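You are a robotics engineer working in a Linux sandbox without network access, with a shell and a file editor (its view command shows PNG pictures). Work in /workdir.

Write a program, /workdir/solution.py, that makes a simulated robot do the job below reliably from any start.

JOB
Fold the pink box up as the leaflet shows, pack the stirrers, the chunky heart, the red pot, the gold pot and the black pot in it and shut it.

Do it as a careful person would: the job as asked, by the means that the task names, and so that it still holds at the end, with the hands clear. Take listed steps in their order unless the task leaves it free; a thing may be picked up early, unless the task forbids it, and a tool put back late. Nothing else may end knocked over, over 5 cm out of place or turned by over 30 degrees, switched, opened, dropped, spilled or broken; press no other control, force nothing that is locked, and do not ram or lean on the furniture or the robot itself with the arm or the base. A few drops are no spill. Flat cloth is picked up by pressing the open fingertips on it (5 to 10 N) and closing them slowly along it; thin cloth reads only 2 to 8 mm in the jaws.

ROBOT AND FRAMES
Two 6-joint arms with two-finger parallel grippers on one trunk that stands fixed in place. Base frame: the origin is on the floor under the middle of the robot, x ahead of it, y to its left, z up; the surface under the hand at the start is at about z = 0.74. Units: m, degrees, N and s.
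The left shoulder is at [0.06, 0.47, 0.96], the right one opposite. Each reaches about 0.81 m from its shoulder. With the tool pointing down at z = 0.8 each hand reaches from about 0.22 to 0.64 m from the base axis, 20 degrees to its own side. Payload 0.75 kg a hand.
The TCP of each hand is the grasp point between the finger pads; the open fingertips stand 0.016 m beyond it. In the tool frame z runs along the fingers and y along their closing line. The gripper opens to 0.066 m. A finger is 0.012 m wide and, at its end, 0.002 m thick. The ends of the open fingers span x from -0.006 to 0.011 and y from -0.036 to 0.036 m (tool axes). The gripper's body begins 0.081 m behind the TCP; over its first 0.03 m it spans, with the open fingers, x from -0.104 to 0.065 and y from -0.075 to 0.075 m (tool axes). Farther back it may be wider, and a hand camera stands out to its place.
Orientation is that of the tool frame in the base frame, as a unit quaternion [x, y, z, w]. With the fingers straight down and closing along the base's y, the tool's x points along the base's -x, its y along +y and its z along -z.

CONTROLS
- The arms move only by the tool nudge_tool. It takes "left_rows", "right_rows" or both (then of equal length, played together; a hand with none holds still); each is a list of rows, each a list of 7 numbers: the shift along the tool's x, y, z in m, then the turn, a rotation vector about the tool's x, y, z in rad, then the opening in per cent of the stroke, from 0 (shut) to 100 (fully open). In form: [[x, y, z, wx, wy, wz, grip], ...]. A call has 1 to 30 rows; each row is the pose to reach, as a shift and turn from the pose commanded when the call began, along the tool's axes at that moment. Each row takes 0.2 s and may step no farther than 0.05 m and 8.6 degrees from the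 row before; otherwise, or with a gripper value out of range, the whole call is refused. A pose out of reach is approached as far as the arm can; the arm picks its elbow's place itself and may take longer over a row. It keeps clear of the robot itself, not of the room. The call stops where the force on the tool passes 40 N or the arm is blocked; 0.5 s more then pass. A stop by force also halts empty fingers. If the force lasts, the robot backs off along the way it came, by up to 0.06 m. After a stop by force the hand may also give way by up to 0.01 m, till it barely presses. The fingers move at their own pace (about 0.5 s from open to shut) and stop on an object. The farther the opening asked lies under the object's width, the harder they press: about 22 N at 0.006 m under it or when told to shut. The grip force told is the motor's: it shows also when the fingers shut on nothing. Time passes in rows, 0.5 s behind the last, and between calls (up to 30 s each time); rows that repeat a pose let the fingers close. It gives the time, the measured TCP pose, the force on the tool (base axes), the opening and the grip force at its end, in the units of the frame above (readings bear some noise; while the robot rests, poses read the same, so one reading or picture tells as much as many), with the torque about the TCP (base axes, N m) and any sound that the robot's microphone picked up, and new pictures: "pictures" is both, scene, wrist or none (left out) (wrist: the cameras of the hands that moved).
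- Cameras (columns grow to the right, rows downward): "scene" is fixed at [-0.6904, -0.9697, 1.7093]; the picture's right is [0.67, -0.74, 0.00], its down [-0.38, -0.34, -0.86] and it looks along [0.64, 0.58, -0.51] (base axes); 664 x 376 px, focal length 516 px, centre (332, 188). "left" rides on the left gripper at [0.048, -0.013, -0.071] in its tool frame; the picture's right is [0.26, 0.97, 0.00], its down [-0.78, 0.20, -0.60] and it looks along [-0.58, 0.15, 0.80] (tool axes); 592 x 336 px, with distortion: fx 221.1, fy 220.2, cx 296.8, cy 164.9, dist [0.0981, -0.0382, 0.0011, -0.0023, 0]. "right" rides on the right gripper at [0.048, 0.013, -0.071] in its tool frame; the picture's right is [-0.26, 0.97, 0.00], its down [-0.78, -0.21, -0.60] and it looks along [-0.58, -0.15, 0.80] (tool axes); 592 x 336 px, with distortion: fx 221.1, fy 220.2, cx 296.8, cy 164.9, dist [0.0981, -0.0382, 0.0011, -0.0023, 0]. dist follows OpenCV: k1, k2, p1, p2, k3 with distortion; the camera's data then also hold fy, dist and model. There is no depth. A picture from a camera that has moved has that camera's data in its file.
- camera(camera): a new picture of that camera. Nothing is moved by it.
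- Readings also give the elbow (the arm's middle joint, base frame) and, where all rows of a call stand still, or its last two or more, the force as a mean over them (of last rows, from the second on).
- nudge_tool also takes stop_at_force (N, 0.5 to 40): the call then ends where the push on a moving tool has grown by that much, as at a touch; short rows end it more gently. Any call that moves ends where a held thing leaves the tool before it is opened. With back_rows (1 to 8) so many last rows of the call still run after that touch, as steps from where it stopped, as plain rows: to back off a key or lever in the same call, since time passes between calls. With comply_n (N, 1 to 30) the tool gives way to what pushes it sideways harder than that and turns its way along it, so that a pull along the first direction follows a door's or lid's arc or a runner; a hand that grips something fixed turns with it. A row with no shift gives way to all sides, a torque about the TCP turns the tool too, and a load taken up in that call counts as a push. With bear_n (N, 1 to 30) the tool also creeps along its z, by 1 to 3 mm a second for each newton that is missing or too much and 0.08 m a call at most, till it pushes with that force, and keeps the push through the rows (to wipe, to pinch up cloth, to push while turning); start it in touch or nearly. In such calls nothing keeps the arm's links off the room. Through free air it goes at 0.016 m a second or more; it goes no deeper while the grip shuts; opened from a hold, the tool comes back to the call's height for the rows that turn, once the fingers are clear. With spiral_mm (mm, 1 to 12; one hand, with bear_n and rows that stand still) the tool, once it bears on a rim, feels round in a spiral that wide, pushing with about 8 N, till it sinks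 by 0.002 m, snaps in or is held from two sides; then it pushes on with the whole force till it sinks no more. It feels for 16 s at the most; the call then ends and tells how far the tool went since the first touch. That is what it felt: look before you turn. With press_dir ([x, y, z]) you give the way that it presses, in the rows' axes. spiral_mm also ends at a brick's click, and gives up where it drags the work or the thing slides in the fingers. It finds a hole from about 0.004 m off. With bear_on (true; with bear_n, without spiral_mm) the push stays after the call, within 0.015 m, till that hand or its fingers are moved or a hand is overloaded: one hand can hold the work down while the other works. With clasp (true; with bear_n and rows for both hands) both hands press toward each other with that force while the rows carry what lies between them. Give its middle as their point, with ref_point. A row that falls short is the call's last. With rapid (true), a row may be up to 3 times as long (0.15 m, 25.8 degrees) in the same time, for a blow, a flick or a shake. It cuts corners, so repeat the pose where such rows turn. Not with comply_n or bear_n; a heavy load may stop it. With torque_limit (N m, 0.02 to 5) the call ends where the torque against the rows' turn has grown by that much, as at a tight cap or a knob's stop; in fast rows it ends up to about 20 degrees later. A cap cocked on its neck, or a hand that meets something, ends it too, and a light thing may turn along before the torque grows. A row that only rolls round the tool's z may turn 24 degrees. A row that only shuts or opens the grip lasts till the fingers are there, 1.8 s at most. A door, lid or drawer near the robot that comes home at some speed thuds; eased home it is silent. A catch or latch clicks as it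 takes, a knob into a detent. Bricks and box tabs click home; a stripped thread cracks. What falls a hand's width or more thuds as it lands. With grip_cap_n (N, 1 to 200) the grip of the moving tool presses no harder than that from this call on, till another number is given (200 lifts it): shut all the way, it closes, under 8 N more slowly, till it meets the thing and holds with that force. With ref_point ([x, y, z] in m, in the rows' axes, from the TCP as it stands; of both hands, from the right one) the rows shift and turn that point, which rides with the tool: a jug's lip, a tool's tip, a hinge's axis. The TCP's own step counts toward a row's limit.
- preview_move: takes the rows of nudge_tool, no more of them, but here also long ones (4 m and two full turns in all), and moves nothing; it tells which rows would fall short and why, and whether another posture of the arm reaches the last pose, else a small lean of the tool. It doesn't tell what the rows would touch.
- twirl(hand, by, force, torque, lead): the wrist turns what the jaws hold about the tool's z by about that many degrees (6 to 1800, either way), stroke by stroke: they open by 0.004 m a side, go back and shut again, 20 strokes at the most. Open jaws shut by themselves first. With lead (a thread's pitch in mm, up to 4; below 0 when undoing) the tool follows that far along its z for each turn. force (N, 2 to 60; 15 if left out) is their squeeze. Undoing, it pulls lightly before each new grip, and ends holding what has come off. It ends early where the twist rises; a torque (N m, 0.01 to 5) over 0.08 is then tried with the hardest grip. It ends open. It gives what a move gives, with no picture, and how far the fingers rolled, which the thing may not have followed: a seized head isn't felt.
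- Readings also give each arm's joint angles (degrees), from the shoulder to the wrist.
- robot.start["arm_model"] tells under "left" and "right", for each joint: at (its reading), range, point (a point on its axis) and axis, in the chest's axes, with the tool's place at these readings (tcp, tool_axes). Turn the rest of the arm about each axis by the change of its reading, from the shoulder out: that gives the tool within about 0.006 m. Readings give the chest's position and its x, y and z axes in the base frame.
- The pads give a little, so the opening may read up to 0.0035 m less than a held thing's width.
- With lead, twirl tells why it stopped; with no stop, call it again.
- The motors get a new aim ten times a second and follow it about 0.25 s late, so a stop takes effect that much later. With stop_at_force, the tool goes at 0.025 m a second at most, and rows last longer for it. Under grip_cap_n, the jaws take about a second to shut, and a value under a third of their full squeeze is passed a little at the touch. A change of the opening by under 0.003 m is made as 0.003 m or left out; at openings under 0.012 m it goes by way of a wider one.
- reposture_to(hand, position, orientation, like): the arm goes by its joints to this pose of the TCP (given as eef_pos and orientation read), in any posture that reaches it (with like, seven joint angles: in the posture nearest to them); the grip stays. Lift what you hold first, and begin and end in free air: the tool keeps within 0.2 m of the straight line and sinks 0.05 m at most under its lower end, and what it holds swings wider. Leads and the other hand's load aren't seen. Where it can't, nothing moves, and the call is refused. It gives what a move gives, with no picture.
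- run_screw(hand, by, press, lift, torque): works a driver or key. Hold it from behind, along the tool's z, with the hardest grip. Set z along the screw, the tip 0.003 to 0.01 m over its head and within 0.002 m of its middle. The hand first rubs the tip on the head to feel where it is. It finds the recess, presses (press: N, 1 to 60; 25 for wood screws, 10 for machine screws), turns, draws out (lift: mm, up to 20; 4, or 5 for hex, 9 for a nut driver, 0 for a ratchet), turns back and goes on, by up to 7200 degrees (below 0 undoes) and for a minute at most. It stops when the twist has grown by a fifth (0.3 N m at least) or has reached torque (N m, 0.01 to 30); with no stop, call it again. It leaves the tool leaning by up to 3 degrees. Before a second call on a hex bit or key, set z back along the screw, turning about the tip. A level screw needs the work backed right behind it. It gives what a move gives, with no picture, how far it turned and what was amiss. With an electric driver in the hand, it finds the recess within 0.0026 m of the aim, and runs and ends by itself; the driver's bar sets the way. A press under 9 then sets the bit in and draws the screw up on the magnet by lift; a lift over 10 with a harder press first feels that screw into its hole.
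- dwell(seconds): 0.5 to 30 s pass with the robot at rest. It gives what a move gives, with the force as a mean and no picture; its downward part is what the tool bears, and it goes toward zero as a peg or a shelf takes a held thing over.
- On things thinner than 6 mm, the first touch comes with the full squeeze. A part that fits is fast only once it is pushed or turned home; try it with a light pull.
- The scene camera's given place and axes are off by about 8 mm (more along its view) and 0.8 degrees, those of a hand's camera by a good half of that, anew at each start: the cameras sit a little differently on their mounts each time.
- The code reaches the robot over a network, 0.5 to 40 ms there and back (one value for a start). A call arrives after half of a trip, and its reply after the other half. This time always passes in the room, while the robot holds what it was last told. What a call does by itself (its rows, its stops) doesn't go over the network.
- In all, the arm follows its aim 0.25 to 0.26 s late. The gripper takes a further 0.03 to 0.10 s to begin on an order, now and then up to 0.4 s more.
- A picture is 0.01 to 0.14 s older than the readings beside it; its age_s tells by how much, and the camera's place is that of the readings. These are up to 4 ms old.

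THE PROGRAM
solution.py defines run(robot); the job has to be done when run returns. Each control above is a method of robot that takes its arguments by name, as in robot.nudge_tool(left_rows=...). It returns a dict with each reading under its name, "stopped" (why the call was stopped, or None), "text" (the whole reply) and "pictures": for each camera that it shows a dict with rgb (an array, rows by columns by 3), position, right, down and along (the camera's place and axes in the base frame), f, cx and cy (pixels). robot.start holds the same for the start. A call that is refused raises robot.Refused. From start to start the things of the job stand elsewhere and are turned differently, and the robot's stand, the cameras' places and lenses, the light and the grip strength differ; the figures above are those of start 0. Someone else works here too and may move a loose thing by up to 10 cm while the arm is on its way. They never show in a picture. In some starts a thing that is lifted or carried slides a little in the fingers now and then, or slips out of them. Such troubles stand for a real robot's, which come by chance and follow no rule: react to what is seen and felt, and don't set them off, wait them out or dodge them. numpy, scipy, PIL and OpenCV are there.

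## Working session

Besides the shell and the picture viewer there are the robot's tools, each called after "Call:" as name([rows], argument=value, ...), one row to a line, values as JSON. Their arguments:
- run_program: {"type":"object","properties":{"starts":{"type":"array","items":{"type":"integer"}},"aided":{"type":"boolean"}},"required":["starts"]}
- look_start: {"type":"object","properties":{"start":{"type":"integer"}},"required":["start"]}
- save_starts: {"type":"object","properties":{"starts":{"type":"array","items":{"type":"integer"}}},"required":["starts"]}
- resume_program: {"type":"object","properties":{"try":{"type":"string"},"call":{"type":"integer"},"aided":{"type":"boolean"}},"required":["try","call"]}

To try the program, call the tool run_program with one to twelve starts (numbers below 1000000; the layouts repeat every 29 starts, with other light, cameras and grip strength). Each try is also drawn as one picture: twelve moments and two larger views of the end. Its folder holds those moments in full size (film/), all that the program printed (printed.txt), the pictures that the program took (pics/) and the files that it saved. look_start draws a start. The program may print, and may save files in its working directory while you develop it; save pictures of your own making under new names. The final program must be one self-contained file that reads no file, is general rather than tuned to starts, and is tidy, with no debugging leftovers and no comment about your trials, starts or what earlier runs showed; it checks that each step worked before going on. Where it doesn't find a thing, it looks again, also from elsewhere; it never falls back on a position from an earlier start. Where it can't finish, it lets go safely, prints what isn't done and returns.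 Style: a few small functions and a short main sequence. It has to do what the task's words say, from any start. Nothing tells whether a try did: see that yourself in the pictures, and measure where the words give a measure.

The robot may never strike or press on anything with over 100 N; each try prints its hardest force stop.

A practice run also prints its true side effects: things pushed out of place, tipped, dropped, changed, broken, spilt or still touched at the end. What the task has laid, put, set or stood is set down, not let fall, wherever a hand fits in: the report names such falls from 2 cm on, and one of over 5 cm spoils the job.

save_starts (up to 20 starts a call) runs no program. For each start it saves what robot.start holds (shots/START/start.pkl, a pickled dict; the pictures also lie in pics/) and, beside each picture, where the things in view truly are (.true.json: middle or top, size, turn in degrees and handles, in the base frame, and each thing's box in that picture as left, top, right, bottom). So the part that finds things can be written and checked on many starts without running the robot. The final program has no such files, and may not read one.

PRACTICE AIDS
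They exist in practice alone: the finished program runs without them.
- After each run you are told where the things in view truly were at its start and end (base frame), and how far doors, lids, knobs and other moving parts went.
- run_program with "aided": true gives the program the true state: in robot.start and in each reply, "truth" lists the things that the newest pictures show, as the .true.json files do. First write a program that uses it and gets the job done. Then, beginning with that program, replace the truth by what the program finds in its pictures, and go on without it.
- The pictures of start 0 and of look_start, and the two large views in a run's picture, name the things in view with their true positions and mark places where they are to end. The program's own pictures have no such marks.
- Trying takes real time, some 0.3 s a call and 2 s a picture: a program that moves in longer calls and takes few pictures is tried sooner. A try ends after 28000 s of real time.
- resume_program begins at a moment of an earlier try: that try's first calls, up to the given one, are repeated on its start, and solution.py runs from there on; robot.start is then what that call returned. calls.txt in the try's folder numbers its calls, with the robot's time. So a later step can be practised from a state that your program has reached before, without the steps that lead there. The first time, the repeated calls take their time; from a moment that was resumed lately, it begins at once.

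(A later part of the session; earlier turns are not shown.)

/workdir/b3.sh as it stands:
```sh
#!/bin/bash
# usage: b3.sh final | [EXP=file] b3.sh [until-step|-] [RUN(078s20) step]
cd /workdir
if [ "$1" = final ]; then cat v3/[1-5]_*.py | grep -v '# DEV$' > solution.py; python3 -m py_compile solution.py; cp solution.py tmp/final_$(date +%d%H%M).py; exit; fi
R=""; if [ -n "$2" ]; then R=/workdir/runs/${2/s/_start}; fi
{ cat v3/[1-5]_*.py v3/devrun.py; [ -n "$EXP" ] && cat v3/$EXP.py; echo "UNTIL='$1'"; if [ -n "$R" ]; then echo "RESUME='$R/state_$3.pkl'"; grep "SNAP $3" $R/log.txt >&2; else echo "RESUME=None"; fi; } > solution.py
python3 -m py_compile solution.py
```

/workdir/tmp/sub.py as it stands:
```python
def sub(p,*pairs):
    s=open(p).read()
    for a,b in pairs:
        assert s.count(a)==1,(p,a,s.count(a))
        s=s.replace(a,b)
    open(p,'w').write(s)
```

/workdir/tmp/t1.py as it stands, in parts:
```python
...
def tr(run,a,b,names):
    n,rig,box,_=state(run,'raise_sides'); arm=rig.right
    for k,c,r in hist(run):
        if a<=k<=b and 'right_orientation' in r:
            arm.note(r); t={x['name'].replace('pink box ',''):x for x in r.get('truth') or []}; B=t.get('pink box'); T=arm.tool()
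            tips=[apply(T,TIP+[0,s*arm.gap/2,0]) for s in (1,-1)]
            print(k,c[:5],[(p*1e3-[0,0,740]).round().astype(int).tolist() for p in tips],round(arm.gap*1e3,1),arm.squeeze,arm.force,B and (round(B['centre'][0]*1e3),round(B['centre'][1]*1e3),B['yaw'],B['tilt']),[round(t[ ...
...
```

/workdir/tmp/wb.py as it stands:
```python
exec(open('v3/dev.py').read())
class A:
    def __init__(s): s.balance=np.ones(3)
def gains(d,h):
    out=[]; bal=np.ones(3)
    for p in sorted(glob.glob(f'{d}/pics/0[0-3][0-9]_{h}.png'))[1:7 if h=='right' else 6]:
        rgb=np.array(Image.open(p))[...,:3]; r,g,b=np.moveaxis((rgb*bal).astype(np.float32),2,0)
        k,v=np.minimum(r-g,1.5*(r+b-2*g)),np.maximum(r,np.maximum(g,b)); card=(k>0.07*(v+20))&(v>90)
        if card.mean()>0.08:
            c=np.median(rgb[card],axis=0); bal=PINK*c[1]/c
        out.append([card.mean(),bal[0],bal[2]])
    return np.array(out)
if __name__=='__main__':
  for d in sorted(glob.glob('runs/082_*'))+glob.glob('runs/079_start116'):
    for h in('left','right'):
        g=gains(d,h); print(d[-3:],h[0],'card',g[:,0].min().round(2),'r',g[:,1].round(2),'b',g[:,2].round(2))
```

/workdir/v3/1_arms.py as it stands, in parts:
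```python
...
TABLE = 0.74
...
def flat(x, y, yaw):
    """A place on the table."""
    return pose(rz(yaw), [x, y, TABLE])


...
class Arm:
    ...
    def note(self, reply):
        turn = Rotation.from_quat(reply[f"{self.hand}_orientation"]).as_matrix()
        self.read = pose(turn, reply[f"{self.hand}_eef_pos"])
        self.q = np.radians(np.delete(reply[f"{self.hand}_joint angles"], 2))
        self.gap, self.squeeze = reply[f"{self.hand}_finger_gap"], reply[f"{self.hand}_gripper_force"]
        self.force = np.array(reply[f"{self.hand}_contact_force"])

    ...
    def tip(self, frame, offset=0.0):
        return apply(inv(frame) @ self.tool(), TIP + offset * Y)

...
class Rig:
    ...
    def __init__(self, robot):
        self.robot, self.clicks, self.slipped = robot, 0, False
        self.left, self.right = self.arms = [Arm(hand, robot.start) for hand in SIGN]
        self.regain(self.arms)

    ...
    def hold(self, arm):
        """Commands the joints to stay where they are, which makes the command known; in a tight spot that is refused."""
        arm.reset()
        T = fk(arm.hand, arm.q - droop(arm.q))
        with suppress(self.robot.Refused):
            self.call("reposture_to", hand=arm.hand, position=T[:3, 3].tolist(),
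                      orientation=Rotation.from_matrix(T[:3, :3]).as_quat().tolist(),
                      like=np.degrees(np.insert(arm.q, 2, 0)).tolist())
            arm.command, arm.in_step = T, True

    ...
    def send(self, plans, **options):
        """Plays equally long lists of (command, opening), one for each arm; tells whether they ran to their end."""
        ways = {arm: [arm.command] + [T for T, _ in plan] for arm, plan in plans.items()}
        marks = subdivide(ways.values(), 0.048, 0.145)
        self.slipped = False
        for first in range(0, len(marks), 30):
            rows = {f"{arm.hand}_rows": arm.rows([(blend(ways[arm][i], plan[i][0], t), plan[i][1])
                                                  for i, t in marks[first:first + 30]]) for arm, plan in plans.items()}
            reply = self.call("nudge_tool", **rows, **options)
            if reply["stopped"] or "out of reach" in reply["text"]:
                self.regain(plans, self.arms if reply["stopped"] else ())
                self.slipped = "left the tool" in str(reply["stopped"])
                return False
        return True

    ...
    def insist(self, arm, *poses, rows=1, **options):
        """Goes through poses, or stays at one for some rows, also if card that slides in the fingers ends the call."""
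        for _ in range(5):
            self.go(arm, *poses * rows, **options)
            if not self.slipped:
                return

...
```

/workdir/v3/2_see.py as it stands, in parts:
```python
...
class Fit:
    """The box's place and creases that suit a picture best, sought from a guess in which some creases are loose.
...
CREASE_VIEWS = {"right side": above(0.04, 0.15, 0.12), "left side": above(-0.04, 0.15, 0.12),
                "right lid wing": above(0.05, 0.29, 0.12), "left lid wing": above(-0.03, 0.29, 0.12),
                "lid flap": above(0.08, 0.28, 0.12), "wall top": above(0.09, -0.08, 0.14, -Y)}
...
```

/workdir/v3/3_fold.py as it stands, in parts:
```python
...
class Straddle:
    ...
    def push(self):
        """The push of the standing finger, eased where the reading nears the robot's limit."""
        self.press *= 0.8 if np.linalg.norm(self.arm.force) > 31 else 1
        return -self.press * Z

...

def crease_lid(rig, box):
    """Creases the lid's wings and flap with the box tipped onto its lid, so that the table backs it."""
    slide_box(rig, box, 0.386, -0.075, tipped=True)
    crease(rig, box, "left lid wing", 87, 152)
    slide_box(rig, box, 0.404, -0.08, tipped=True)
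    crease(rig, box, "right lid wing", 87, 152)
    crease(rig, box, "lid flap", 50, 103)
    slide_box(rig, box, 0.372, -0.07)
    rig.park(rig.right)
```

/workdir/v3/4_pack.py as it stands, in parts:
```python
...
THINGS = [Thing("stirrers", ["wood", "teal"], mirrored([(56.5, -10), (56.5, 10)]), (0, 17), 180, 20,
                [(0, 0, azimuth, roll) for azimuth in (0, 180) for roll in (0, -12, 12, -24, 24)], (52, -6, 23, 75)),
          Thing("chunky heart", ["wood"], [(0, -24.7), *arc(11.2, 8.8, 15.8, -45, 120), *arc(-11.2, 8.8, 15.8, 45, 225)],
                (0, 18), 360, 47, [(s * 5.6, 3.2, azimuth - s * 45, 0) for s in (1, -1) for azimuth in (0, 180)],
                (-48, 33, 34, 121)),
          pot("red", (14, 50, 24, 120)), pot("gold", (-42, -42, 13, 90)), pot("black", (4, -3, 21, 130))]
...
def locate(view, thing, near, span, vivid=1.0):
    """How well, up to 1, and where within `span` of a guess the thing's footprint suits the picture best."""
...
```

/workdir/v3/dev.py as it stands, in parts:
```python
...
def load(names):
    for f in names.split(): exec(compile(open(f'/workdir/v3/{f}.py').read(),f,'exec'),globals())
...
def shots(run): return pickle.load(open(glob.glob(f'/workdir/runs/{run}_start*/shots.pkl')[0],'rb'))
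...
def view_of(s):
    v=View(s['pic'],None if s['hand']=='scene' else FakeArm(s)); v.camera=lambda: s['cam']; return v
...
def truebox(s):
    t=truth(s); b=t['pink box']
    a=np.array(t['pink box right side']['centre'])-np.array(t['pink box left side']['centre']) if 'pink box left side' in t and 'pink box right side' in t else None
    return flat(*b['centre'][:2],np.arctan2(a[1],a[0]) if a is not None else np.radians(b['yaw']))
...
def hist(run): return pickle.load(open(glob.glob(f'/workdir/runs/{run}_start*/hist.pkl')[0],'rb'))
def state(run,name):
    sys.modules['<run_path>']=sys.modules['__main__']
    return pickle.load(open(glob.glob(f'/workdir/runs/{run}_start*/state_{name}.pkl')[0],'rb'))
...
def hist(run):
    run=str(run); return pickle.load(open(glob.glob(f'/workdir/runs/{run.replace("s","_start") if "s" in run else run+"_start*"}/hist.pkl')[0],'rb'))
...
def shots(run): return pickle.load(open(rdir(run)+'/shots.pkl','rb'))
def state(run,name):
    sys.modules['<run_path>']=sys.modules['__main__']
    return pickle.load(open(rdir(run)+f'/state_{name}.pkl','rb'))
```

```bash
cd /workdir && cat > tmp/wb2.py <<'E'
exec(open('tmp/wb.py').read().split("if __name__")[0])
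import collections
true=collections.defaultdict(list); false=collections.defaultdict(list); sh=[]
runs=sorted(glob.glob('runs/07[567]_*')+glob.glob('runs/082_*'))[int(sys.argv[1])::2]
for d in runs:
    S=pickle.load(open(d+'/shots.pkl','rb'))
    bal={h:(lambda g:np.array([g[-1,1],1,g[-1,2]]))(gains(d,h)) for h in('left','right')}
    T=[s for s in S if s['tag'].startswith('thing')]
    for s in T[::2]:
        vs=[view_of(s),view_of({**s,'balance':bal['left']})]
        cam=s['cam']; mid=cam[:3,3]+cam[:3,2]*(TABLE-cam[2,3])/cam[2,2]
        for t in THINGS:
            x=s['truth'].get(t.name)
            if x is None or t.name!=s['tag'][6:]: continue
            r=[locate(v,t,flat(*x['centre'][:2],0),0.15) for v in vs]
            e=[np.linalg.norm(P[:2,3]-x['centre'][:2]) for _,P in r]
            if max(e)<0.015: true[t.name].append([r[0][0],r[1][0]])
            else: false[t.name].append([d[-10:]]+[round(float(q),2) for k in(0,1) for q in(r[k][0],e[k])])
    for s in [s for s in S if s['tag']=='box'][1::12]:
        sh.append([Fit(view_of({**s,'balance':b}),s['place'],s['angles']).share for b in(np.ones(3),bal[s['hand']])])
pickle.dump((dict(true),dict(false),sh),open(f'tmp/wb{sys.argv[1]}.pkl','wb'))
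E
(python3 tmp/wb2.py 0 & python3 tmp/wb2.py 1; wait) 2>&1 | tail -5
python3 - <<'E'
import pickle,numpy as np
a,b=[pickle.load(open(f'/workdir/tmp/wb{i}.pkl','rb')) for i in(0,1)]
for k in a[0]:
    x=np.array(a[0][k]+b[0].get(k,[])); print(k,len(x),'raw',np.percentile(x[:,0],[0,5,50]).round(2),'bal',np.percentile(x[:,1],[0,5,50]).round(2),'false',a[1].get(k,[])+b[1].get(k,[]))
x=np.array(a[2]+b[2]); print('share',len(x),np.percentile(x,[0,5,50],axis=0).T.round(2))
E
```

```text
stirrers 78 raw [0.19 0.51 0.75] bal [0.19 0.53 0.75] false [['75_start16', 0.16, 0.12, 0.16, 0.12], ['75_start27', 0.16, 0.07, 0.16, 0.07], ['76_start30', 0.16, 0.13, 0.16, 0.13], ['76_start30', 0.28, 0.02, 0.3, 0.01], ['76_start30', 0.13, 0.2, 0.13, 0.2], ['76_start40', 0.16, 0.04, 0.16, 0.04], ['82_start93', 0.39, 0.17, 0.38, 0.17], ['82_start97', 0.18, 0.14, 0.18, 0.14], ['82_start97', 0.2, 0.15, 0.2, 0.15], ['75_start18', 0.17, 0.12, 0.16, 0.12], ['75_start22', 0.32, 0.19, 0.34, 0.19], ['75_start28', 0.33, 0.14, 0.33, 0.15], ['76_start29', 0.17, 0.04, 0.17, 0.04], ['76_start50', 0.17, 0.07, 0.17, 0.07], ['7_start105', 0.16, 0.11, 0.16, 0.11], ['7_start105', 0.17, 0.19, 0.17, 0.19], ['82_start98', 0.16, 0.05, 0.16, 0.05]]
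chunky heart 76 raw [0.16 0.81 0.91] bal [0.16 0.82 0.92] false [['75_start27', 0.11, 0.09, 0.11, 0.09], ['7_start100', 0.4, 0.18, 0.39, 0.18], ['7_start102', 0.1, 0.18, 0.1, 0.18], ['7_start102', 0.11, 0.12, 0.11, 0.12], ['7_start102', 0.1, 0.13, 0.1, 0.13], ['75_start22', 0.11, 0.13, 0.11, 0.13], ['76_start32', 0.11, 0.12, 0.11, 0.12], ['76_start42', 0.41, 0.17, 0.39, 0.17], ['76_start50', 0.22, 0.13, 0.11, 0.13], ['82_start96', 0.2, 0.12, 0.2, 0.12]]
red pot 54 raw [0.2  0.32 0.92] bal [0.2  0.3  0.91] false [['75_start16', 0.18, 0.11, 0.18, 0.11], ['75_start16', 0.18, 0.11, 0.18, 0.11], ['75_start16', 0.18, 0.11, 0.18, 0.11], ['75_start16', 0.18, 0.11, 0.18, 0.11], ['76_start16', 0.08, 0.2, 0.08, 0.2], ['75_start22', 0.18, 0.1, 0.18, 0.1], ['7_start103', 0.17, 0.09, 0.17, 0.09]]
gold pot 49 raw [0.42 0.8  0.86] bal [0.47 0.77 0.85] false [['82_start93', 0.08, 0.15, 0.08, 0.15], ['75_start26', 0.18, 0.19, 0.18, 0.19], ['82_start92', 0.08, 0.18, 0.08, 0.18], ['82_start92', 0.09, 0.12, 0.09, 0.12], ['82_start92', 0.09, 0.19, 0.09, 0.19]]
black pot 41 raw [0.73 0.76 0.84] bal [0.73 0.76 0.85] false [['76_start30', 0.1, 0.06, 0.1, 0.06], ['76_start42', 0.48, 0.02, 0.53, 0.02], ['76_start42', 0.22, 0.0, 0.24, 0.09]]
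share 188 [[0.18 0.6  0.77]
 [0.17 0.59 0.76]]
```

```bash
cd /workdir; for d in runs/082_start9[1-46-8]; do echo "$(basename $d | cut -c10-) $(grep -E 'SNAP|^STOP|RETRY' $d/log.txt | grep -v 'held thing' | awk '/SNAP/{printf "%s@%s ", substr($3,1,7), $4; next} {printf "[%s %s] ", $1, $2}')"; echo "   $(sed -n '/SNAP raise_back/,/SNAP pack/p' $d/log.txt | grep -oE 'BW:[0-9-]+/[0-9-]+|T:[01]|BW[0-9]+ L[0-9-]+' | uniq | tr '\n' ' ')"; done; grep -A1 -B3 "^STOP" runs/082_start91/log.txt | grep -v "held thing" | grep -B2 -A1 "^STOP" | cut -c1-130 | head -36
```

```text
91 raise_s@28 fold_ea@178 raise_f@242 roll_in@293 raise_b@352 crease_@394 [STOP 503] [STOP 506] [STOP 509] [STOP 512] [STOP 515] pack_th@598 shut_li@702 end@737 
   BW:0/-0 BW0 L-0 BW0 L11 BW90 L11 BW:38/38 T:0 BW:37/38 T:1 BW:37/37 T:1 BW:36/35 T:1 BW:36/36 T:1 BW:37/34 T:0 BW:34/35 
92 raise_s@28 fold_ea@163 raise_f@227 roll_in@262 raise_b@318 crease_@360 pack_th@537 shut_li@651 end@686 
   BW:0/-0 BW0 L-0 BW0 L11 BW90 L11 BW:38/38 T:0 BW:38/38 T:1 BW:37/37 T:1 BW:35/35 T:1 BW:35/35 T:1 BW:36/34 T:0 BW:34/35 
93 raise_s@28 fold_ea@199 raise_f@263 roll_in@298 raise_b@353 crease_@422 pack_th@596 shut_li@703 end@738 
   BW:-0/-0 BW0 L-0 BW0 L11 BW90 L10 BW:36/37 T:0 BW:36/37 T:1 BW:36/36 T:1 BW:35/35 T:1 BW:35/35 T:1 BW:36/34 T:0 BW:34/35 
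94 raise_s@28 fold_ea@203 raise_f@267 roll_in@302 raise_b@361 crease_@404 pack_th@605 shut_li@717 end@752 
   BW:0/-0 BW0 L-0 BW0 L11 BW90 L10 BW:38/38 T:0 BW:37/38 T:1 BW:37/37 T:1 BW:35/34 T:1 BW:34/35 T:1 BW:35/34 T:0 BW:34/35 
96 raise_s@28 fold_ea@165 raise_f@229 roll_in@264 raise_b@320 crease_@362 [STOP 477] pack_th@552 shut_li@662 end@697 
   BW:0/-0 BW0 L-0 BW0 L11 BW90 L10 BW:37/38 T:0 BW:37/38 T:1 BW:36/37 T:1 BW:35/35 T:1 BW:35/35 T:1 BW:36/34 T:0 BW:34/35 
97 raise_s@28 fold_ea@203 raise_f@267 roll_in@318 raise_b@373 crease_@415 pack_th@606 shut_li@735 end@770 
   BW:0/-0 BW0 L-0 BW0 L11 BW90 L10 BW:38/38 T:0 BW:38/38 T:1 BW:38/38 T:1 BW:36/36 T:1 BW:36/36 T:1 BW:36/34 T:0 BW:34/35 
98 raise_s@28 fold_ea@215 raise_f@279 roll_in@314 raise_b@369 crease_@411 pack_th@620 shut_li@723 end@758 
   BW:-0/-0 BW0 L-0 BW0 L12 BW90 L11 BW:38/38 T:0 BW:38/38 T:1 BW:37/37 T:1 BW:35/35 T:1 BW:35/35 T:1 BW:35/33 T:0 BW:33/34 
[496] #44r 0.81 [405 -76 180] [ 5 10 -1] RLW:28/27
[501]    seat floor 3.1 gap 46.2/46.9 0.1  t35
STOP 503 stopped in row 5 (right hand): the force on the tool passed its limit at 40 N (the reading
STOP 506 stopped in row 4 (right hand): the force on the tool passed its limit at 40 N (the reading
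STOP 509 stopped in row 4 (right hand): the force on the tool passed its limit at 41 N (the reading
STOP 512 stopped in row 4 (right hand): the force on the tool passed its limit at 46 N (the reading
STOP 515 stopped in row 4 (right hand): the force on the tool passed its limit at 46 N (the reading
[518]    stroke 44 4.8 RLW=70 t35
```

```bash
cd /workdir && python3 - <<'E'
exec(open('v3/dev.py').read())
for run,a,b in(('082s91',499,519),('082s96',473,480)):
    n,rig,box,_=state(run,'crease_lid'); arm=rig.right
    for k,c,r in hist(run):
        if a<=k<=b and c!='camera' and 'right_orientation' in r and (c!='reposture_to'):
            arm.note(r); t={x['name'].replace('pink box ',''):x for x in r.get('truth') or []}
            print(k,c[:5],((arm.tip(np.eye(4),-arm.gap/2)-[0,0,.74])*1e3).round(),round(arm.gap*1e3),arm.squeeze,arm.force.round(),[round(t[x]['now']) for x in('right lid wing',) if x in t],(r['stopped'] or '')[85:150])
E
```

```text
499 nudge [ 320. -297.    3.] 55 0.1 [ 1. -1. 16.] [27] 
500 nudge [ 320. -297.    3.] 56 0.3 [-2. -3. 30.] [27] 
501 nudge [ 320. -297.    3.] 46 0.1 [-9. -5. 30.] [27] 
502 nudge [ 320. -297.    3.] 43 8.9 [-4. -0. 30.] [27] 
503 nudge [ 320. -297.    3.] 41 4.8 [4. 3. 5.] [40] adings are from after the stop); the commanded pose is now the me
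506 nudge [ 317. -296.    4.] 37 8.1 [4. 2. 4.] [45] adings are from after the stop); the commanded pose is now the me
509 nudge [ 317. -296.    5.] 36 6.3 [5. 3. 2.] [53] adings are from after the stop); the commanded pose is now the me
512 nudge [ 319. -294.    5.] 36 6.6 [5. 3. 2.] [60] adings are from after the stop); the commanded pose is now the me
515 nudge [ 319. -294.    5.] 35 4.5 [6. 3. 1.] [68] adings are from after the stop); the commanded pose is now the me
518 dwell [ 318. -294.    8.] 32 4.8 [-1. -1.  3.] [70] 
519 nudge [ 321. -294.    5.] 35 6.9 [-9. -3. 19.] [70] 
473 nudge [ 325. -297.    4.] 35 5.0 [-17.  -7.  27.] [73] 
474 nudge [ 326. -296.    4.] 34 4.7 [-18.  -7.  24.] [83] 
475 dwell [ 327. -296.    4.] 34 5.4 [-14.  -5.  23.] [84] 
476 nudge [ 328. -296.    4.] 38 7.1 [ 4.  2. 13.] [76] 
477 nudge [ 329. -295.    5.] 41 0.0 [-8. -2.  4.] [48] adings are from after the stop); the commanded pose is now the me
480 nudge [ 329. -297.   83.] 52 0.0 [ 8.  2. -4.] [47] 
```

```bash
cd /workdir && grep -n "slipped" v3/*.py | cut -c1-150; python3 - <<'E'
import sys; sys.path.insert(0,'tmp')
from sub import sub
sub('v3/1_arms.py',
('self.robot, self.clicks, self.slipped = robot, 0, False','self.robot, self.clicks, self.stopped = robot, 0, ""'),
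('        self.slipped = False\n','        self.stopped = ""\n'),
('self.slipped = "left the tool" in str(reply["stopped"])','self.stopped = reply["stopped"] or ""'),
('if not self.slipped:','if "left the tool" not in self.stopped:'))
sub('v3/3_fold.py',
('''eased where the reading nears the robot's limit."""
        self.press *= 0.8 if np.linalg.norm(self.arm.force) > 31 else 1''',
'''eased where the reading nears the robot's limit or has passed it."""
        self.press *= 0.8 if np.linalg.norm(self.arm.force) > 31 or "its limit" in self.rig.stopped else 1'''))
E
./b3.sh final; awk 'length>125' solution.py; grep -n "DEV\|log(\|slipped" solution.py; wc -l solution.py
```

```text
v3/1_arms.py:318:        self.robot, self.clicks, self.slipped = robot, 0, False
v3/1_arms.py:363:        self.slipped = False
v3/1_arms.py:370:                self.slipped = "left the tool" in str(reply["stopped"])
v3/1_arms.py:397:            if not self.slipped:
1626 solution.py
```

Call:
run_program(starts=[95,120,121,122,123,124])

```text
start 95: the program ran to its end; ended at 1405 s after 712 calls; force stops 0; side effects: none; picture: runs/083_start95/film.png
truly, at the start (base frame, m): pink box middle [0.33, -0.06, 0.741], turned 152.0 degrees; stirrers middle [0.371, 0.363, 0.748], turned -174.0 degrees; pink box inside top [0.33, -0.062, 0.743], turned 152.0 degrees; chunky heart middle [0.565, 0.283, 0.749], turned 124.0 degrees; red pot middle [0.477, 0.354, 0.755], turned -44.0 degrees; gold pot middle [0.345, 0.183, 0.755], turned -3.0 degrees; black pot middle [0.472, 0.25, 0.755], turned 11.0 degrees; pink box front wall middle [0.383, 0.039, 0.741], turned to -0.0 degrees (shut 90.0, open 0.0); pink box wall top middle [0.396, 0.065, 0.741], turned to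 -0.0 degrees (shut 90.0, open 0.0); pink box inner wall middle [0.41, 0.09, 0.741], turned to -0.0 degrees (shut 90.0, open 0.0); pink box left side middle [0.438, -0.117, 0.741], turned to 0.0 degrees (shut 90.0, open 0.0); pink box right side middle [0.222, -0.003, 0.741], turned to 0.0 degrees (shut 90.0, open 0.0); pink box left front ear middle [0.491, -0.018, 0.741], turned to -0.0 degrees (shut 90.0, open 0.0); pink box right front ear middle [0.275, 0.096, 0.741], turned to -0.0 degrees (shut 90.0, open 0.0); pink box back wall middle [0.278, -0.159, 0.741], turned to -0.0 degrees (shut 90.0, open 0.0); pink box left back ear middle [0.386, -0.216, 0.741], turned to 0.0 degrees (shut 90.0, open 0.0)
truly, at the end (base frame, m): pink box back wall middle [0.376, -0.158, 0.767], turned to 87.7 degrees (shut 90.0, open 0.0); pink box lid middle [0.376, -0.077, 0.789], turned to 94.6 degrees (shut 90.0, open 0.0); pink box right lid wing middle [0.286, -0.074, 0.769], turned to 93.5 degrees (shut 90.0, open 0.0); pink box wall top middle [0.377, 0.014, 0.793], turned to 89.8 degrees (shut 90.0, open 0.0); pink box right side middle [0.28, -0.069, 0.767], turned to 89.7 degrees (shut 90.0, open 0.0); pink box front wall middle [0.377, 0.017, 0.767], turned to 89.5 degrees (shut 90.0, open 0.0); pink box inner wall middle [0.377, 0.01, 0.767], turned to 89.7 degrees (shut 90.0, open 0.0); pink box left side middle [0.473, -0.071, 0.767], turned to 89.7 degrees (shut 90.0, open 0.0)
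truly, parts that move: pink box front wall turns from 90 (shut) to 0 (open) degrees: -0 at the start, -1.3 to 91.3 on the way, 89.5 at the end; pink box wall top turns from 90 (shut) to 0 (open) degrees: -0 at the start, -0.1 to 92.8 on the way, 89.8 at the end; pink box inner wall turns from 90 (shut) to 0 (open) degrees: -0 at the start, -1.4 to 110.1 on the way, 89.7 at the end; pink box left side turns from 90 (shut) to 0 (open) degrees: 0 at the start, 0 to 136.8 on the way, 89.7 at the end; pink box right side turns from 90 (shut) to 0 (open) degrees: 0 at the start, 0 to 134.5 on the way, 89.7 at the end; pink box left front ear turns from 90 (shut) to 0 (open) degrees: -0 at the start, -4.6 to 145.8 on the way, 89.6 at the end; pink box right front ear turns from 90 (shut) to 0 (open) degrees: -0 at the start, -0.6 to 147.5 on the way, 89.6 at the end; pink box back wall turns from 90 (shut) to 0 (open) degrees: -0 at the start, -0.7 to 90.5 on the way, 87.7 at the end

start 120: the program ran to its end; ended at 1456 s after 750 calls; force stops 0; side effects: none; picture: runs/083_start120/film.png
truly, at the start (base frame, m): pink box middle [0.428, -0.074, 0.741], turned -180.0 degrees; stirrers middle [0.353, 0.224, 0.748], turned 93.0 degrees; pink box inside top [0.428, -0.076, 0.743], turned -180.0 degrees; chunky heart middle [0.371, 0.36, 0.749], turned 138.0 degrees; red pot middle [0.527, 0.258, 0.755], turned 6.0 degrees; gold pot middle [0.601, 0.267, 0.755], turned 123.0 degrees; black pot middle [0.541, 0.185, 0.755], turned -5.0 degrees; pink box right side middle [0.306, -0.075, 0.741], turned to 0.0 degrees (shut 90.0, open 0.0); pink box right front ear middle [0.306, 0.038, 0.741], turned to -0.0 degrees (shut 90.0, open 0.0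); pink box front wall middle [0.428, 0.038, 0.741], turned to -0.0 degrees (shut 90.0, open 0.0); pink box right back ear middle [0.306, -0.186, 0.741], turned to 0.0 degrees (shut 90.0, open 0.0); pink box wall top middle [0.428, 0.067, 0.741], turned to -0.0 degrees (shut 90.0, open 0.0); pink box inner wall middle [0.428, 0.095, 0.741], turned to -0.0 degrees (shut 90.0, open 0.0); pink box back wall middle [0.428, -0.187, 0.741], turned to -0.0 degrees (shut 90.0, open 0.0); pink box left side middle [0.55, -0.074, 0.741], turned to 0.0 degrees (shut 90.0, open 0.0); pink box left front ear middle [0.55, 0.038, 0.741], turned to -0.0 degrees (shut 90.0, open 0.0)
truly, at the end (base frame, m): pink box back wall middle [0.371, -0.153, 0.767], turned to 87.7 degrees (shut 90.0, open 0.0); pink box lid middle [0.37, -0.072, 0.789], turned to 94.6 degrees (shut 90.0, open 0.0); pink box right lid wing middle [0.279, -0.071, 0.769], turned to 92.2 degrees (shut 90.0, open 0.0); pink box wall top middle [0.369, 0.018, 0.793], turned to 88.9 degrees (shut 90.0, open 0.0); pink box right side middle [0.273, -0.066, 0.767], turned to 89.7 degrees (shut 90.0, open 0.0); pink box front wall middle [0.369, 0.022, 0.767], turned to 89.4 degrees (shut 90.0, open 0.0); pink box inner wall middle [0.369, 0.014, 0.768], turned to 90.3 degrees (shut 90.0, open 0.0); pink box left side middle [0.467, -0.065, 0.767], turned to 89.7 degrees (shut 90.0, open 0.0)
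truly, parts that move: pink box right side turns from 90 (shut) to 0 (open) degrees: 0 at the start, 0 to 129.7 on the way, 89.7 at the end; pink box right front ear turns from 90 (shut) to 0 (open) degrees: -0 at the start, -0.3 to 147.8 on the way, 89.6 at the end; pink box front wall turns from 90 (shut) to 0 (open) degrees: -0 at the start, -1.3 to 90.7 on the way, 89.4 at the end; pink box right back ear turns from 90 (shut) to 0 (open) degrees: 0 at the start, 0 to 147.9 on the way, 89.5 at the end; pink box wall top turns from 90 (shut) to 0 (open) degrees: -0 at the start, -0.1 to 92.6 on the way, 88.9 at the end; pink box inner wall turns from 90 (shut) to 0 (open) degrees: -0 at the start, -1 to 109.7 on the way, 90.3 at the end; pink box back wall turns from 90 (shut) to 0 (open) degrees: -0 at the start, -0.4 to 90.5 on the way, 87.7 at the end; pink box left side turns from 90 (shut) to 0 (open) degrees: 0 at the start, 0 to 141.2 on the way, 89.7 at the end

start 121: the program ran to its end; ended at 1452 s after 746 calls; force stops 0; side effects: none; picture: runs/083_start121/film.png
truly, at the start (base frame, m): pink box middle [0.396, -0.075, 0.741], turned 148.0 degrees; stirrers middle [0.395, 0.352, 0.748], turned -92.0 degrees; pink box inside top [0.395, -0.077, 0.743], turned 148.0 degrees; chunky heart middle [0.443, 0.194, 0.749], turned -50.0 degrees; red pot middle [0.322, 0.194, 0.755], turned 56.0 degrees; gold pot middle [0.28, 0.343, 0.755], turned 98.0 degrees; black pot middle [0.545, 0.132, 0.755], turned -78.0 degrees; pink box right side middle [0.292, -0.011, 0.741], turned to 0.0 degrees (shut 90.0, open 0.0); pink box right back ear middle [0.234, -0.107, 0.741], turned to 0.0 degrees (shut 90.0, open 0.0); pink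 box back wall middle [0.338, -0.171, 0.741], turned to -0.0 degrees (shut 90.0, open 0.0); pink box right front ear middle [0.351, 0.084, 0.741], turned to -0.0 degrees (shut 90.0, open 0.0); pink box right lid wing middle [0.185, -0.207, 0.741], turned to 0.0 degrees (shut 90.0, open 0.0); pink box front wall middle [0.455, 0.021, 0.741], turned to -0.0 degrees (shut 90.0, open 0.0); pink box lid middle [0.282, -0.262, 0.741], turned to 0.0 degrees (shut 90.0, open 0.0); pink box wall top middle [0.47, 0.045, 0.741], turned to -0.0 degrees (shut 90.0, open 0.0); pink box left side middle [0.5, -0.139, 0.741], turned to 0.0 degrees (shut 90.0, open 0.0)
truly, at the end (base frame, m): pink box back wall middle [0.38, -0.151, 0.767], turned to 87.7 degrees (shut 90.0, open 0.0); pink box lid middle [0.38, -0.071, 0.789], turned to 94.6 degrees (shut 90.0, open 0.0); pink box wall top middle [0.38, 0.02, 0.793], turned to 88.8 degrees (shut 90.0, open 0.0); pink box right lid wing middle [0.289, -0.069, 0.769], turned to 93.3 degrees (shut 90.0, open 0.0); pink box right side middle [0.284, -0.064, 0.767], turned to 89.7 degrees (shut 90.0, open 0.0); pink box front wall middle [0.38, 0.023, 0.767], turned to 89.4 degrees (shut 90.0, open 0.0); pink box inner wall middle [0.38, 0.016, 0.768], turned to 90.4 degrees (shut 90.0, open 0.0); pink box left side middle [0.477, -0.064, 0.767], turned to 89.7 degrees (shut 90.0, open 0.0)
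truly, parts that move: pink box right side turns from 90 (shut) to 0 (open) degrees: 0 at the start, 0 to 136.3 on the way, 89.7 at the end; pink box right back ear turns from 90 (shut) to 0 (open) degrees: 0 at the start, -2.4 to 147.6 on the way, 89.5 at the end; pink box back wall turns from 90 (shut) to 0 (open) degrees: -0 at the start, -0.6 to 90.5 on the way, 87.7 at the end; pink box right front ear turns from 90 (shut) to 0 (open) degrees: -0 at the start, -2.4 to 147.6 on the way, 89.6 at the end; pink box right lid wing turns from 90 (shut) to 0 (open) degrees: 0 at the start, 0 to 157.3 on the way, 93.3 at the end; pink box front wall turns from 90 (shut) to 0 (open) degrees: -0 at the start, -2.4 to 90.8 on the way, 89.4 at the end; pink box lid turns from 90 (shut) to 0 (open) degrees: 0 at the start, -1.2 to 94.7 on the way, 94.6 at the end; pink box wall top turns from 90 (shut) to 0 (open) degrees: -0 at the start, -0.1 to 92.2 on the way, 88.8 at the end

start 122: the program ran to its end; ended at 1432 s after 722 calls; force stops 0; side effects: none; picture: runs/083_start122/film.png
truly, at the start (base frame, m): pink box middle [0.418, -0.027, 0.741], turned 179.0 degrees; stirrers middle [0.563, 0.289, 0.748], turned -175.0 degrees; pink box inside top [0.418, -0.029, 0.743], turned 179.0 degrees; chunky heart middle [0.38, 0.311, 0.749], turned -162.0 degrees; red pot middle [0.3, 0.184, 0.755], turned 52.0 degrees; gold pot middle [0.284, 0.333, 0.755], turned -79.0 degrees; black pot middle [0.385, 0.194, 0.755], turned 39.0 degrees; pink box right side middle [0.296, -0.025, 0.741], turned to 0.0 degrees (shut 90.0, open 0.0); pink box right front ear middle [0.299, 0.088, 0.741], turned to -0.0 degrees (shut 90.0, open 0.0); pink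 box right back ear middle [0.294, -0.136, 0.741], turned to 0.0 degrees (shut 90.0, open 0.0); pink box front wall middle [0.421, 0.085, 0.741], turned to -0.0 degrees (shut 90.0, open 0.0); pink box wall top middle [0.421, 0.114, 0.741], turned to -0.0 degrees (shut 90.0, open 0.0); pink box back wall middle [0.416, -0.139, 0.741], turned to -0.0 degrees (shut 90.0, open 0.0); pink box inner wall middle [0.422, 0.142, 0.741], turned to -0.0 degrees (shut 90.0, open 0.0); pink box right lid wing middle [0.302, -0.247, 0.741], turned to 0.0 degrees (shut 90.0, open 0.0); pink box left side middle [0.54, -0.03, 0.741], turned to 0.0 degrees (shut 90.0, open 0.0)
truly, at the end (base frame, m): pink box back wall middle [0.37, -0.155, 0.767], turned to 87.7 degrees (shut 90.0, open 0.0); pink box lid middle [0.37, -0.074, 0.789], turned to 94.6 degrees (shut 90.0, open 0.0); pink box right lid wing middle [0.28, -0.072, 0.769], turned to 94.6 degrees (shut 90.0, open 0.0); pink box wall top middle [0.371, 0.016, 0.792], turned to 91.4 degrees (shut 90.0, open 0.0); pink box right side middle [0.274, -0.067, 0.767], turned to 89.7 degrees (shut 90.0, open 0.0); pink box front wall middle [0.371, 0.02, 0.767], turned to 89.5 degrees (shut 90.0, open 0.0); pink box inner wall middle [0.371, 0.013, 0.767], turned to 89.0 degrees (shut 90.0, open 0.0); pink box left side middle [0.467, -0.068, 0.767], turned to 89.7 degrees (shut 90.0, open 0.0)
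truly, parts that move: pink box right side turns from 90 (shut) to 0 (open) degrees: 0 at the start, 0 to 129.1 on the way, 89.7 at the end; pink box right front ear turns from 90 (shut) to 0 (open) degrees: -0 at the start, -0.3 to 147.4 on the way, 89.6 at the end; pink box right back ear turns from 90 (shut) to 0 (open) degrees: 0 at the start, -0.1 to 146.1 on the way, 89.5 at the end; pink box front wall turns from 90 (shut) to 0 (open) degrees: -0 at the start, -1.6 to 91.1 on the way, 89.5 at the end; pink box wall top turns from 90 (shut) to 0 (open) degrees: -0 at the start, -0.1 to 93.8 on the way, 91.4 at the end; pink box back wall turns from 90 (shut) to 0 (open) degrees: -0 at the start, -0 to 90.5 on the way, 87.7 at the end; pink box inner wall turns from 90 (shut) to 0 (open) degrees: -0 at the start, -1.1 to 109.9 on the way, 89 at the end; pink box right lid wing turns from 90 (shut) to 0 (open) degrees: 0 at the start, 0 to 158.2 on the way, 94.6 at the end

start 123: the program ran to its end; ended at 1407 s after 713 calls; force stops 0; side effects: none; picture: runs/083_start123/film.png
truly, at the start (base frame, m): pink box middle [0.414, -0.136, 0.741], turned 170.0 degrees; stirrers middle [0.528, 0.24, 0.748], turned -75.0 degrees; pink box inside top [0.414, -0.138, 0.743], turned 170.0 degrees; chunky heart middle [0.631, 0.252, 0.749], turned 89.0 degrees; red pot middle [0.349, 0.149, 0.755], turned 163.0 degrees; gold pot middle [0.499, 0.35, 0.755], turned 85.0 degrees; black pot middle [0.485, 0.124, 0.755], turned 43.0 degrees; pink box right side middle [0.293, -0.116, 0.741], turned to 0.0 degrees (shut 90.0, open 0.0); pink box right front ear middle [0.312, -0.005, 0.741], turned to -0.0 degrees (shut 90.0, open 0.0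); pink box right back ear middle [0.275, -0.226, 0.741], turned to 0.0 degrees (shut 90.0, open 0.0); pink box front wall middle [0.433, -0.026, 0.741], turned to -0.0 degrees (shut 90.0, open 0.0); pink box wall top middle [0.438, 0.003, 0.741], turned to -0.0 degrees (shut 90.0, open 0.0); pink box inner wall middle [0.442, 0.031, 0.741], turned to -0.0 degrees (shut 90.0, open 0.0); pink box back wall middle [0.395, -0.247, 0.741], turned to -0.0 degrees (shut 90.0, open 0.0); pink box right lid wing middle [0.266, -0.337, 0.741], turned to 0.0 degrees (shut 90.0, open 0.0); pink box left side middle [0.534, -0.157, 0.741], turned to 0.0 degrees (shut 90.0, open 0.0)
truly, at the end (base frame, m): pink box back wall middle [0.375, -0.157, 0.767], turned to 87.7 degrees (shut 90.0, open 0.0); pink box lid middle [0.376, -0.077, 0.789], turned to 94.6 degrees (shut 90.0, open 0.0); pink box wall top middle [0.376, 0.014, 0.792], turned to 90.7 degrees (shut 90.0, open 0.0); pink box right lid wing middle [0.283, -0.074, 0.769], turned to 89.0 degrees (shut 90.0, open 0.0); pink box right side middle [0.279, -0.069, 0.767], turned to 89.7 degrees (shut 90.0, open 0.0); pink box front wall middle [0.376, 0.017, 0.767], turned to 89.5 degrees (shut 90.0, open 0.0); pink box inner wall middle [0.376, 0.01, 0.767], turned to 89.1 degrees (shut 90.0, open 0.0); pink box left side middle [0.472, -0.07, 0.767], turned to 89.7 degrees (shut 90.0, open 0.0)
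truly, parts that move: pink box right side turns from 90 (shut) to 0 (open) degrees: 0 at the start, 0 to 123.1 on the way, 89.7 at the end; pink box right front ear turns from 90 (shut) to 0 (open) degrees: -0 at the start, -0.7 to 146.9 on the way, 89.6 at the end; pink box right back ear turns from 90 (shut) to 0 (open) degrees: 0 at the start, 0 to 148.5 on the way, 89.5 at the end; pink box front wall turns from 90 (shut) to 0 (open) degrees: -0 at the start, -1.5 to 92.5 on the way, 89.5 at the end; pink box wall top turns from 90 (shut) to 0 (open) degrees: -0 at the start, -0.1 to 93.7 on the way, 90.7 at the end; pink box inner wall turns from 90 (shut) to 0 (open) degrees: -0 at the start, -0.8 to 109.6 on the way, 89.1 at the end; pink box back wall turns from 90 (shut) to 0 (open) degrees: -0 at the start, -1.7 to 90.5 on the way, 87.7 at the end; pink box right lid wing turns from 90 (shut) to 0 (open) degrees: 0 at the start, 0 to 152.4 on the way, 89 at the end

start 124: the program ran to its end; ended at 1436 s after 718 calls; force stops 0; side effects: none; picture: runs/083_start124/film.png
truly, at the start (base frame, m): pink box middle [0.33, -0.06, 0.741], turned 152.0 degrees; stirrers middle [0.371, 0.363, 0.748], turned -174.0 degrees; pink box inside top [0.33, -0.062, 0.743], turned 152.0 degrees; chunky heart middle [0.565, 0.283, 0.749], turned 124.0 degrees; red pot middle [0.477, 0.354, 0.755], turned -44.0 degrees; gold pot middle [0.345, 0.183, 0.755], turned -3.0 degrees; black pot middle [0.472, 0.25, 0.755], turned 11.0 degrees; pink box right side middle [0.222, -0.003, 0.741], turned to 0.0 degrees (shut 90.0, open 0.0); pink box front wall middle [0.383, 0.039, 0.741], turned to -0.0 degrees (shut 90.0, open 0.0); pink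 box right front ear middle [0.275, 0.096, 0.741], turned to -0.0 degrees (shut 90.0, open 0.0); pink box wall top middle [0.396, 0.065, 0.741], turned to -0.0 degrees (shut 90.0, open 0.0); pink box back wall middle [0.278, -0.159, 0.741], turned to -0.0 degrees (shut 90.0, open 0.0); pink box inner wall middle [0.41, 0.09, 0.741], turned to -0.0 degrees (shut 90.0, open 0.0); pink box left side middle [0.438, -0.117, 0.741], turned to 0.0 degrees (shut 90.0, open 0.0); pink box left front ear middle [0.491, -0.018, 0.741], turned to -0.0 degrees (shut 90.0, open 0.0); pink box left back ear middle [0.386, -0.216, 0.741], turned to 0.0 degrees (shut 90.0, open 0.0)
truly, at the end (base frame, m): pink box back wall middle [0.376, -0.154, 0.767], turned to 87.7 degrees (shut 90.0, open 0.0); pink box lid middle [0.377, -0.074, 0.789], turned to 94.6 degrees (shut 90.0, open 0.0); pink box wall top middle [0.377, 0.017, 0.793], turned to 88.7 degrees (shut 90.0, open 0.0); pink box right lid wing middle [0.286, -0.071, 0.769], turned to 93.8 degrees (shut 90.0, open 0.0); pink box right side middle [0.28, -0.067, 0.767], turned to 89.7 degrees (shut 90.0, open 0.0); pink box front wall middle [0.377, 0.02, 0.767], turned to 89.4 degrees (shut 90.0, open 0.0); pink box inner wall middle [0.377, 0.013, 0.768], turned to 90.5 degrees (shut 90.0, open 0.0); pink box left side middle [0.473, -0.067, 0.767], turned to 89.7 degrees (shut 90.0, open 0.0)
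truly, parts that move: pink box right side turns from 90 (shut) to 0 (open) degrees: 0 at the start, 0 to 127.8 on the way, 89.7 at the end; pink box front wall turns from 90 (shut) to 0 (open) degrees: -0 at the start, -2.8 to 90.7 on the way, 89.4 at the end; pink box right front ear turns from 90 (shut) to 0 (open) degrees: -0 at the start, -0.8 to 147.1 on the way, 89.6 at the end; pink box wall top turns from 90 (shut) to 0 (open) degrees: -0 at the start, -0.1 to 92.2 on the way, 88.7 at the end; pink box back wall turns from 90 (shut) to 0 (open) degrees: -0 at the start, -0.5 to 90.5 on the way, 87.7 at the end; pink box inner wall turns from 90 (shut) to 0 (open) degrees: -0 at the start, -0.9 to 110 on the way, 90.5 at the end; pink box left side turns from 90 (shut) to 0 (open) degrees: 0 at the start, 0 to 143.2 on the way, 89.7 at the end; pink box left front ear turns from 90 (shut) to 0 (open) degrees: -0 at the start, -19.5 to 145.1 on the way, 89.6 at the end
```

```bash
cd /workdir && wc -l solution.py && md5sum solution.py && ls -d */ && ls tries 2>/dev/null | tail -20; cat tmp/chk2.py; cat tmp/chk.py
```

```text
1626 solution.py
2f1229014eb2eec7f3c9e65a1398d0aa  solution.py
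__pycache__/
old/
pics/
runs/
shots/
src/
start0/
tmp/
v2/
v3/
"""Montage: for each run the last left look of the packing."""
import sys,glob,cv2,numpy as np,os
num=lambda p:int(os.path.basename(p).split('_')[0])
tiles=[]
for d in sorted(glob.glob('runs/'+sys.argv[1])):
    n=max(map(num,glob.glob(d+'/pics/*_right.png')))
    p=max((p for p in glob.glob(d+'/pics/*_left.png') if num(p)<n),key=num)
    t=cv2.imread(p)[40:250,190:430].copy(); cv2.putText(t,d[-3:],(4,18),0,0.6,(0,255,255),2)
    tiles.append(t)
k=int(sys.argv[2]) if len(sys.argv)>2 else 5
while len(tiles)%k: tiles.append(tiles[0]*0)
cv2.imwrite('tmp/m.png',np.vstack([np.hstack(tiles[i:i+k]) for i in range(0,len(tiles),k)]))
"""Montage: for each run the right hand's look into the box before shutting, and the last left look."""
import sys,glob,cv2,numpy as np,os
tiles=[]
for d in sorted(glob.glob('runs/'+sys.argv[1])):
    r=sorted(glob.glob(d+'/pics/*_right.png'),key=lambda p:int(os.path.basename(p).split('_')[0]))[-1]
    n=int(os.path.basename(r).split('_')[0])
    ls=sorted(glob.glob(d+'/pics/*_left.png'),key=lambda p:int(os.path.basename(p).split('_')[0]))
    after=[p for p in ls if int(os.path.basename(p).split('_')[0])>n]
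    a=cv2.imread(after[0])[20:270,130:470]; b=cv2.imread(ls[-1])[0:250,130:470]
    t=np.hstack([a,b]); cv2.putText(t,d[-3:],(4,18),0,0.6,(0,255,255),2)
    tiles.append(cv2.resize(t,None,fx=0.75,fy=0.75,interpolation=cv2.INTER_AREA))
while len(tiles)%3: tiles.append(tiles[0]*0)
cv2.imwrite('tmp/m.png',np.vstack([np.hstack(tiles[i:i+3]) for i in range(0,len(tiles),3)]))
```

```bash
cd /workdir && ls runs | tail -12; for d in runs/083_*; do echo $d; cat $d/printed.txt | head; done; python3 tmp/chk2.py '083_*' 3
```

```text
082_start93
082_start94
082_start95
082_start96
082_start97
082_start98
083_start120
083_start121
083_start122
083_start123
083_start124
083_start95
runs/083_start120
runs/083_start121
runs/083_start122
runs/083_start123
runs/083_start124
runs/083_start95
```

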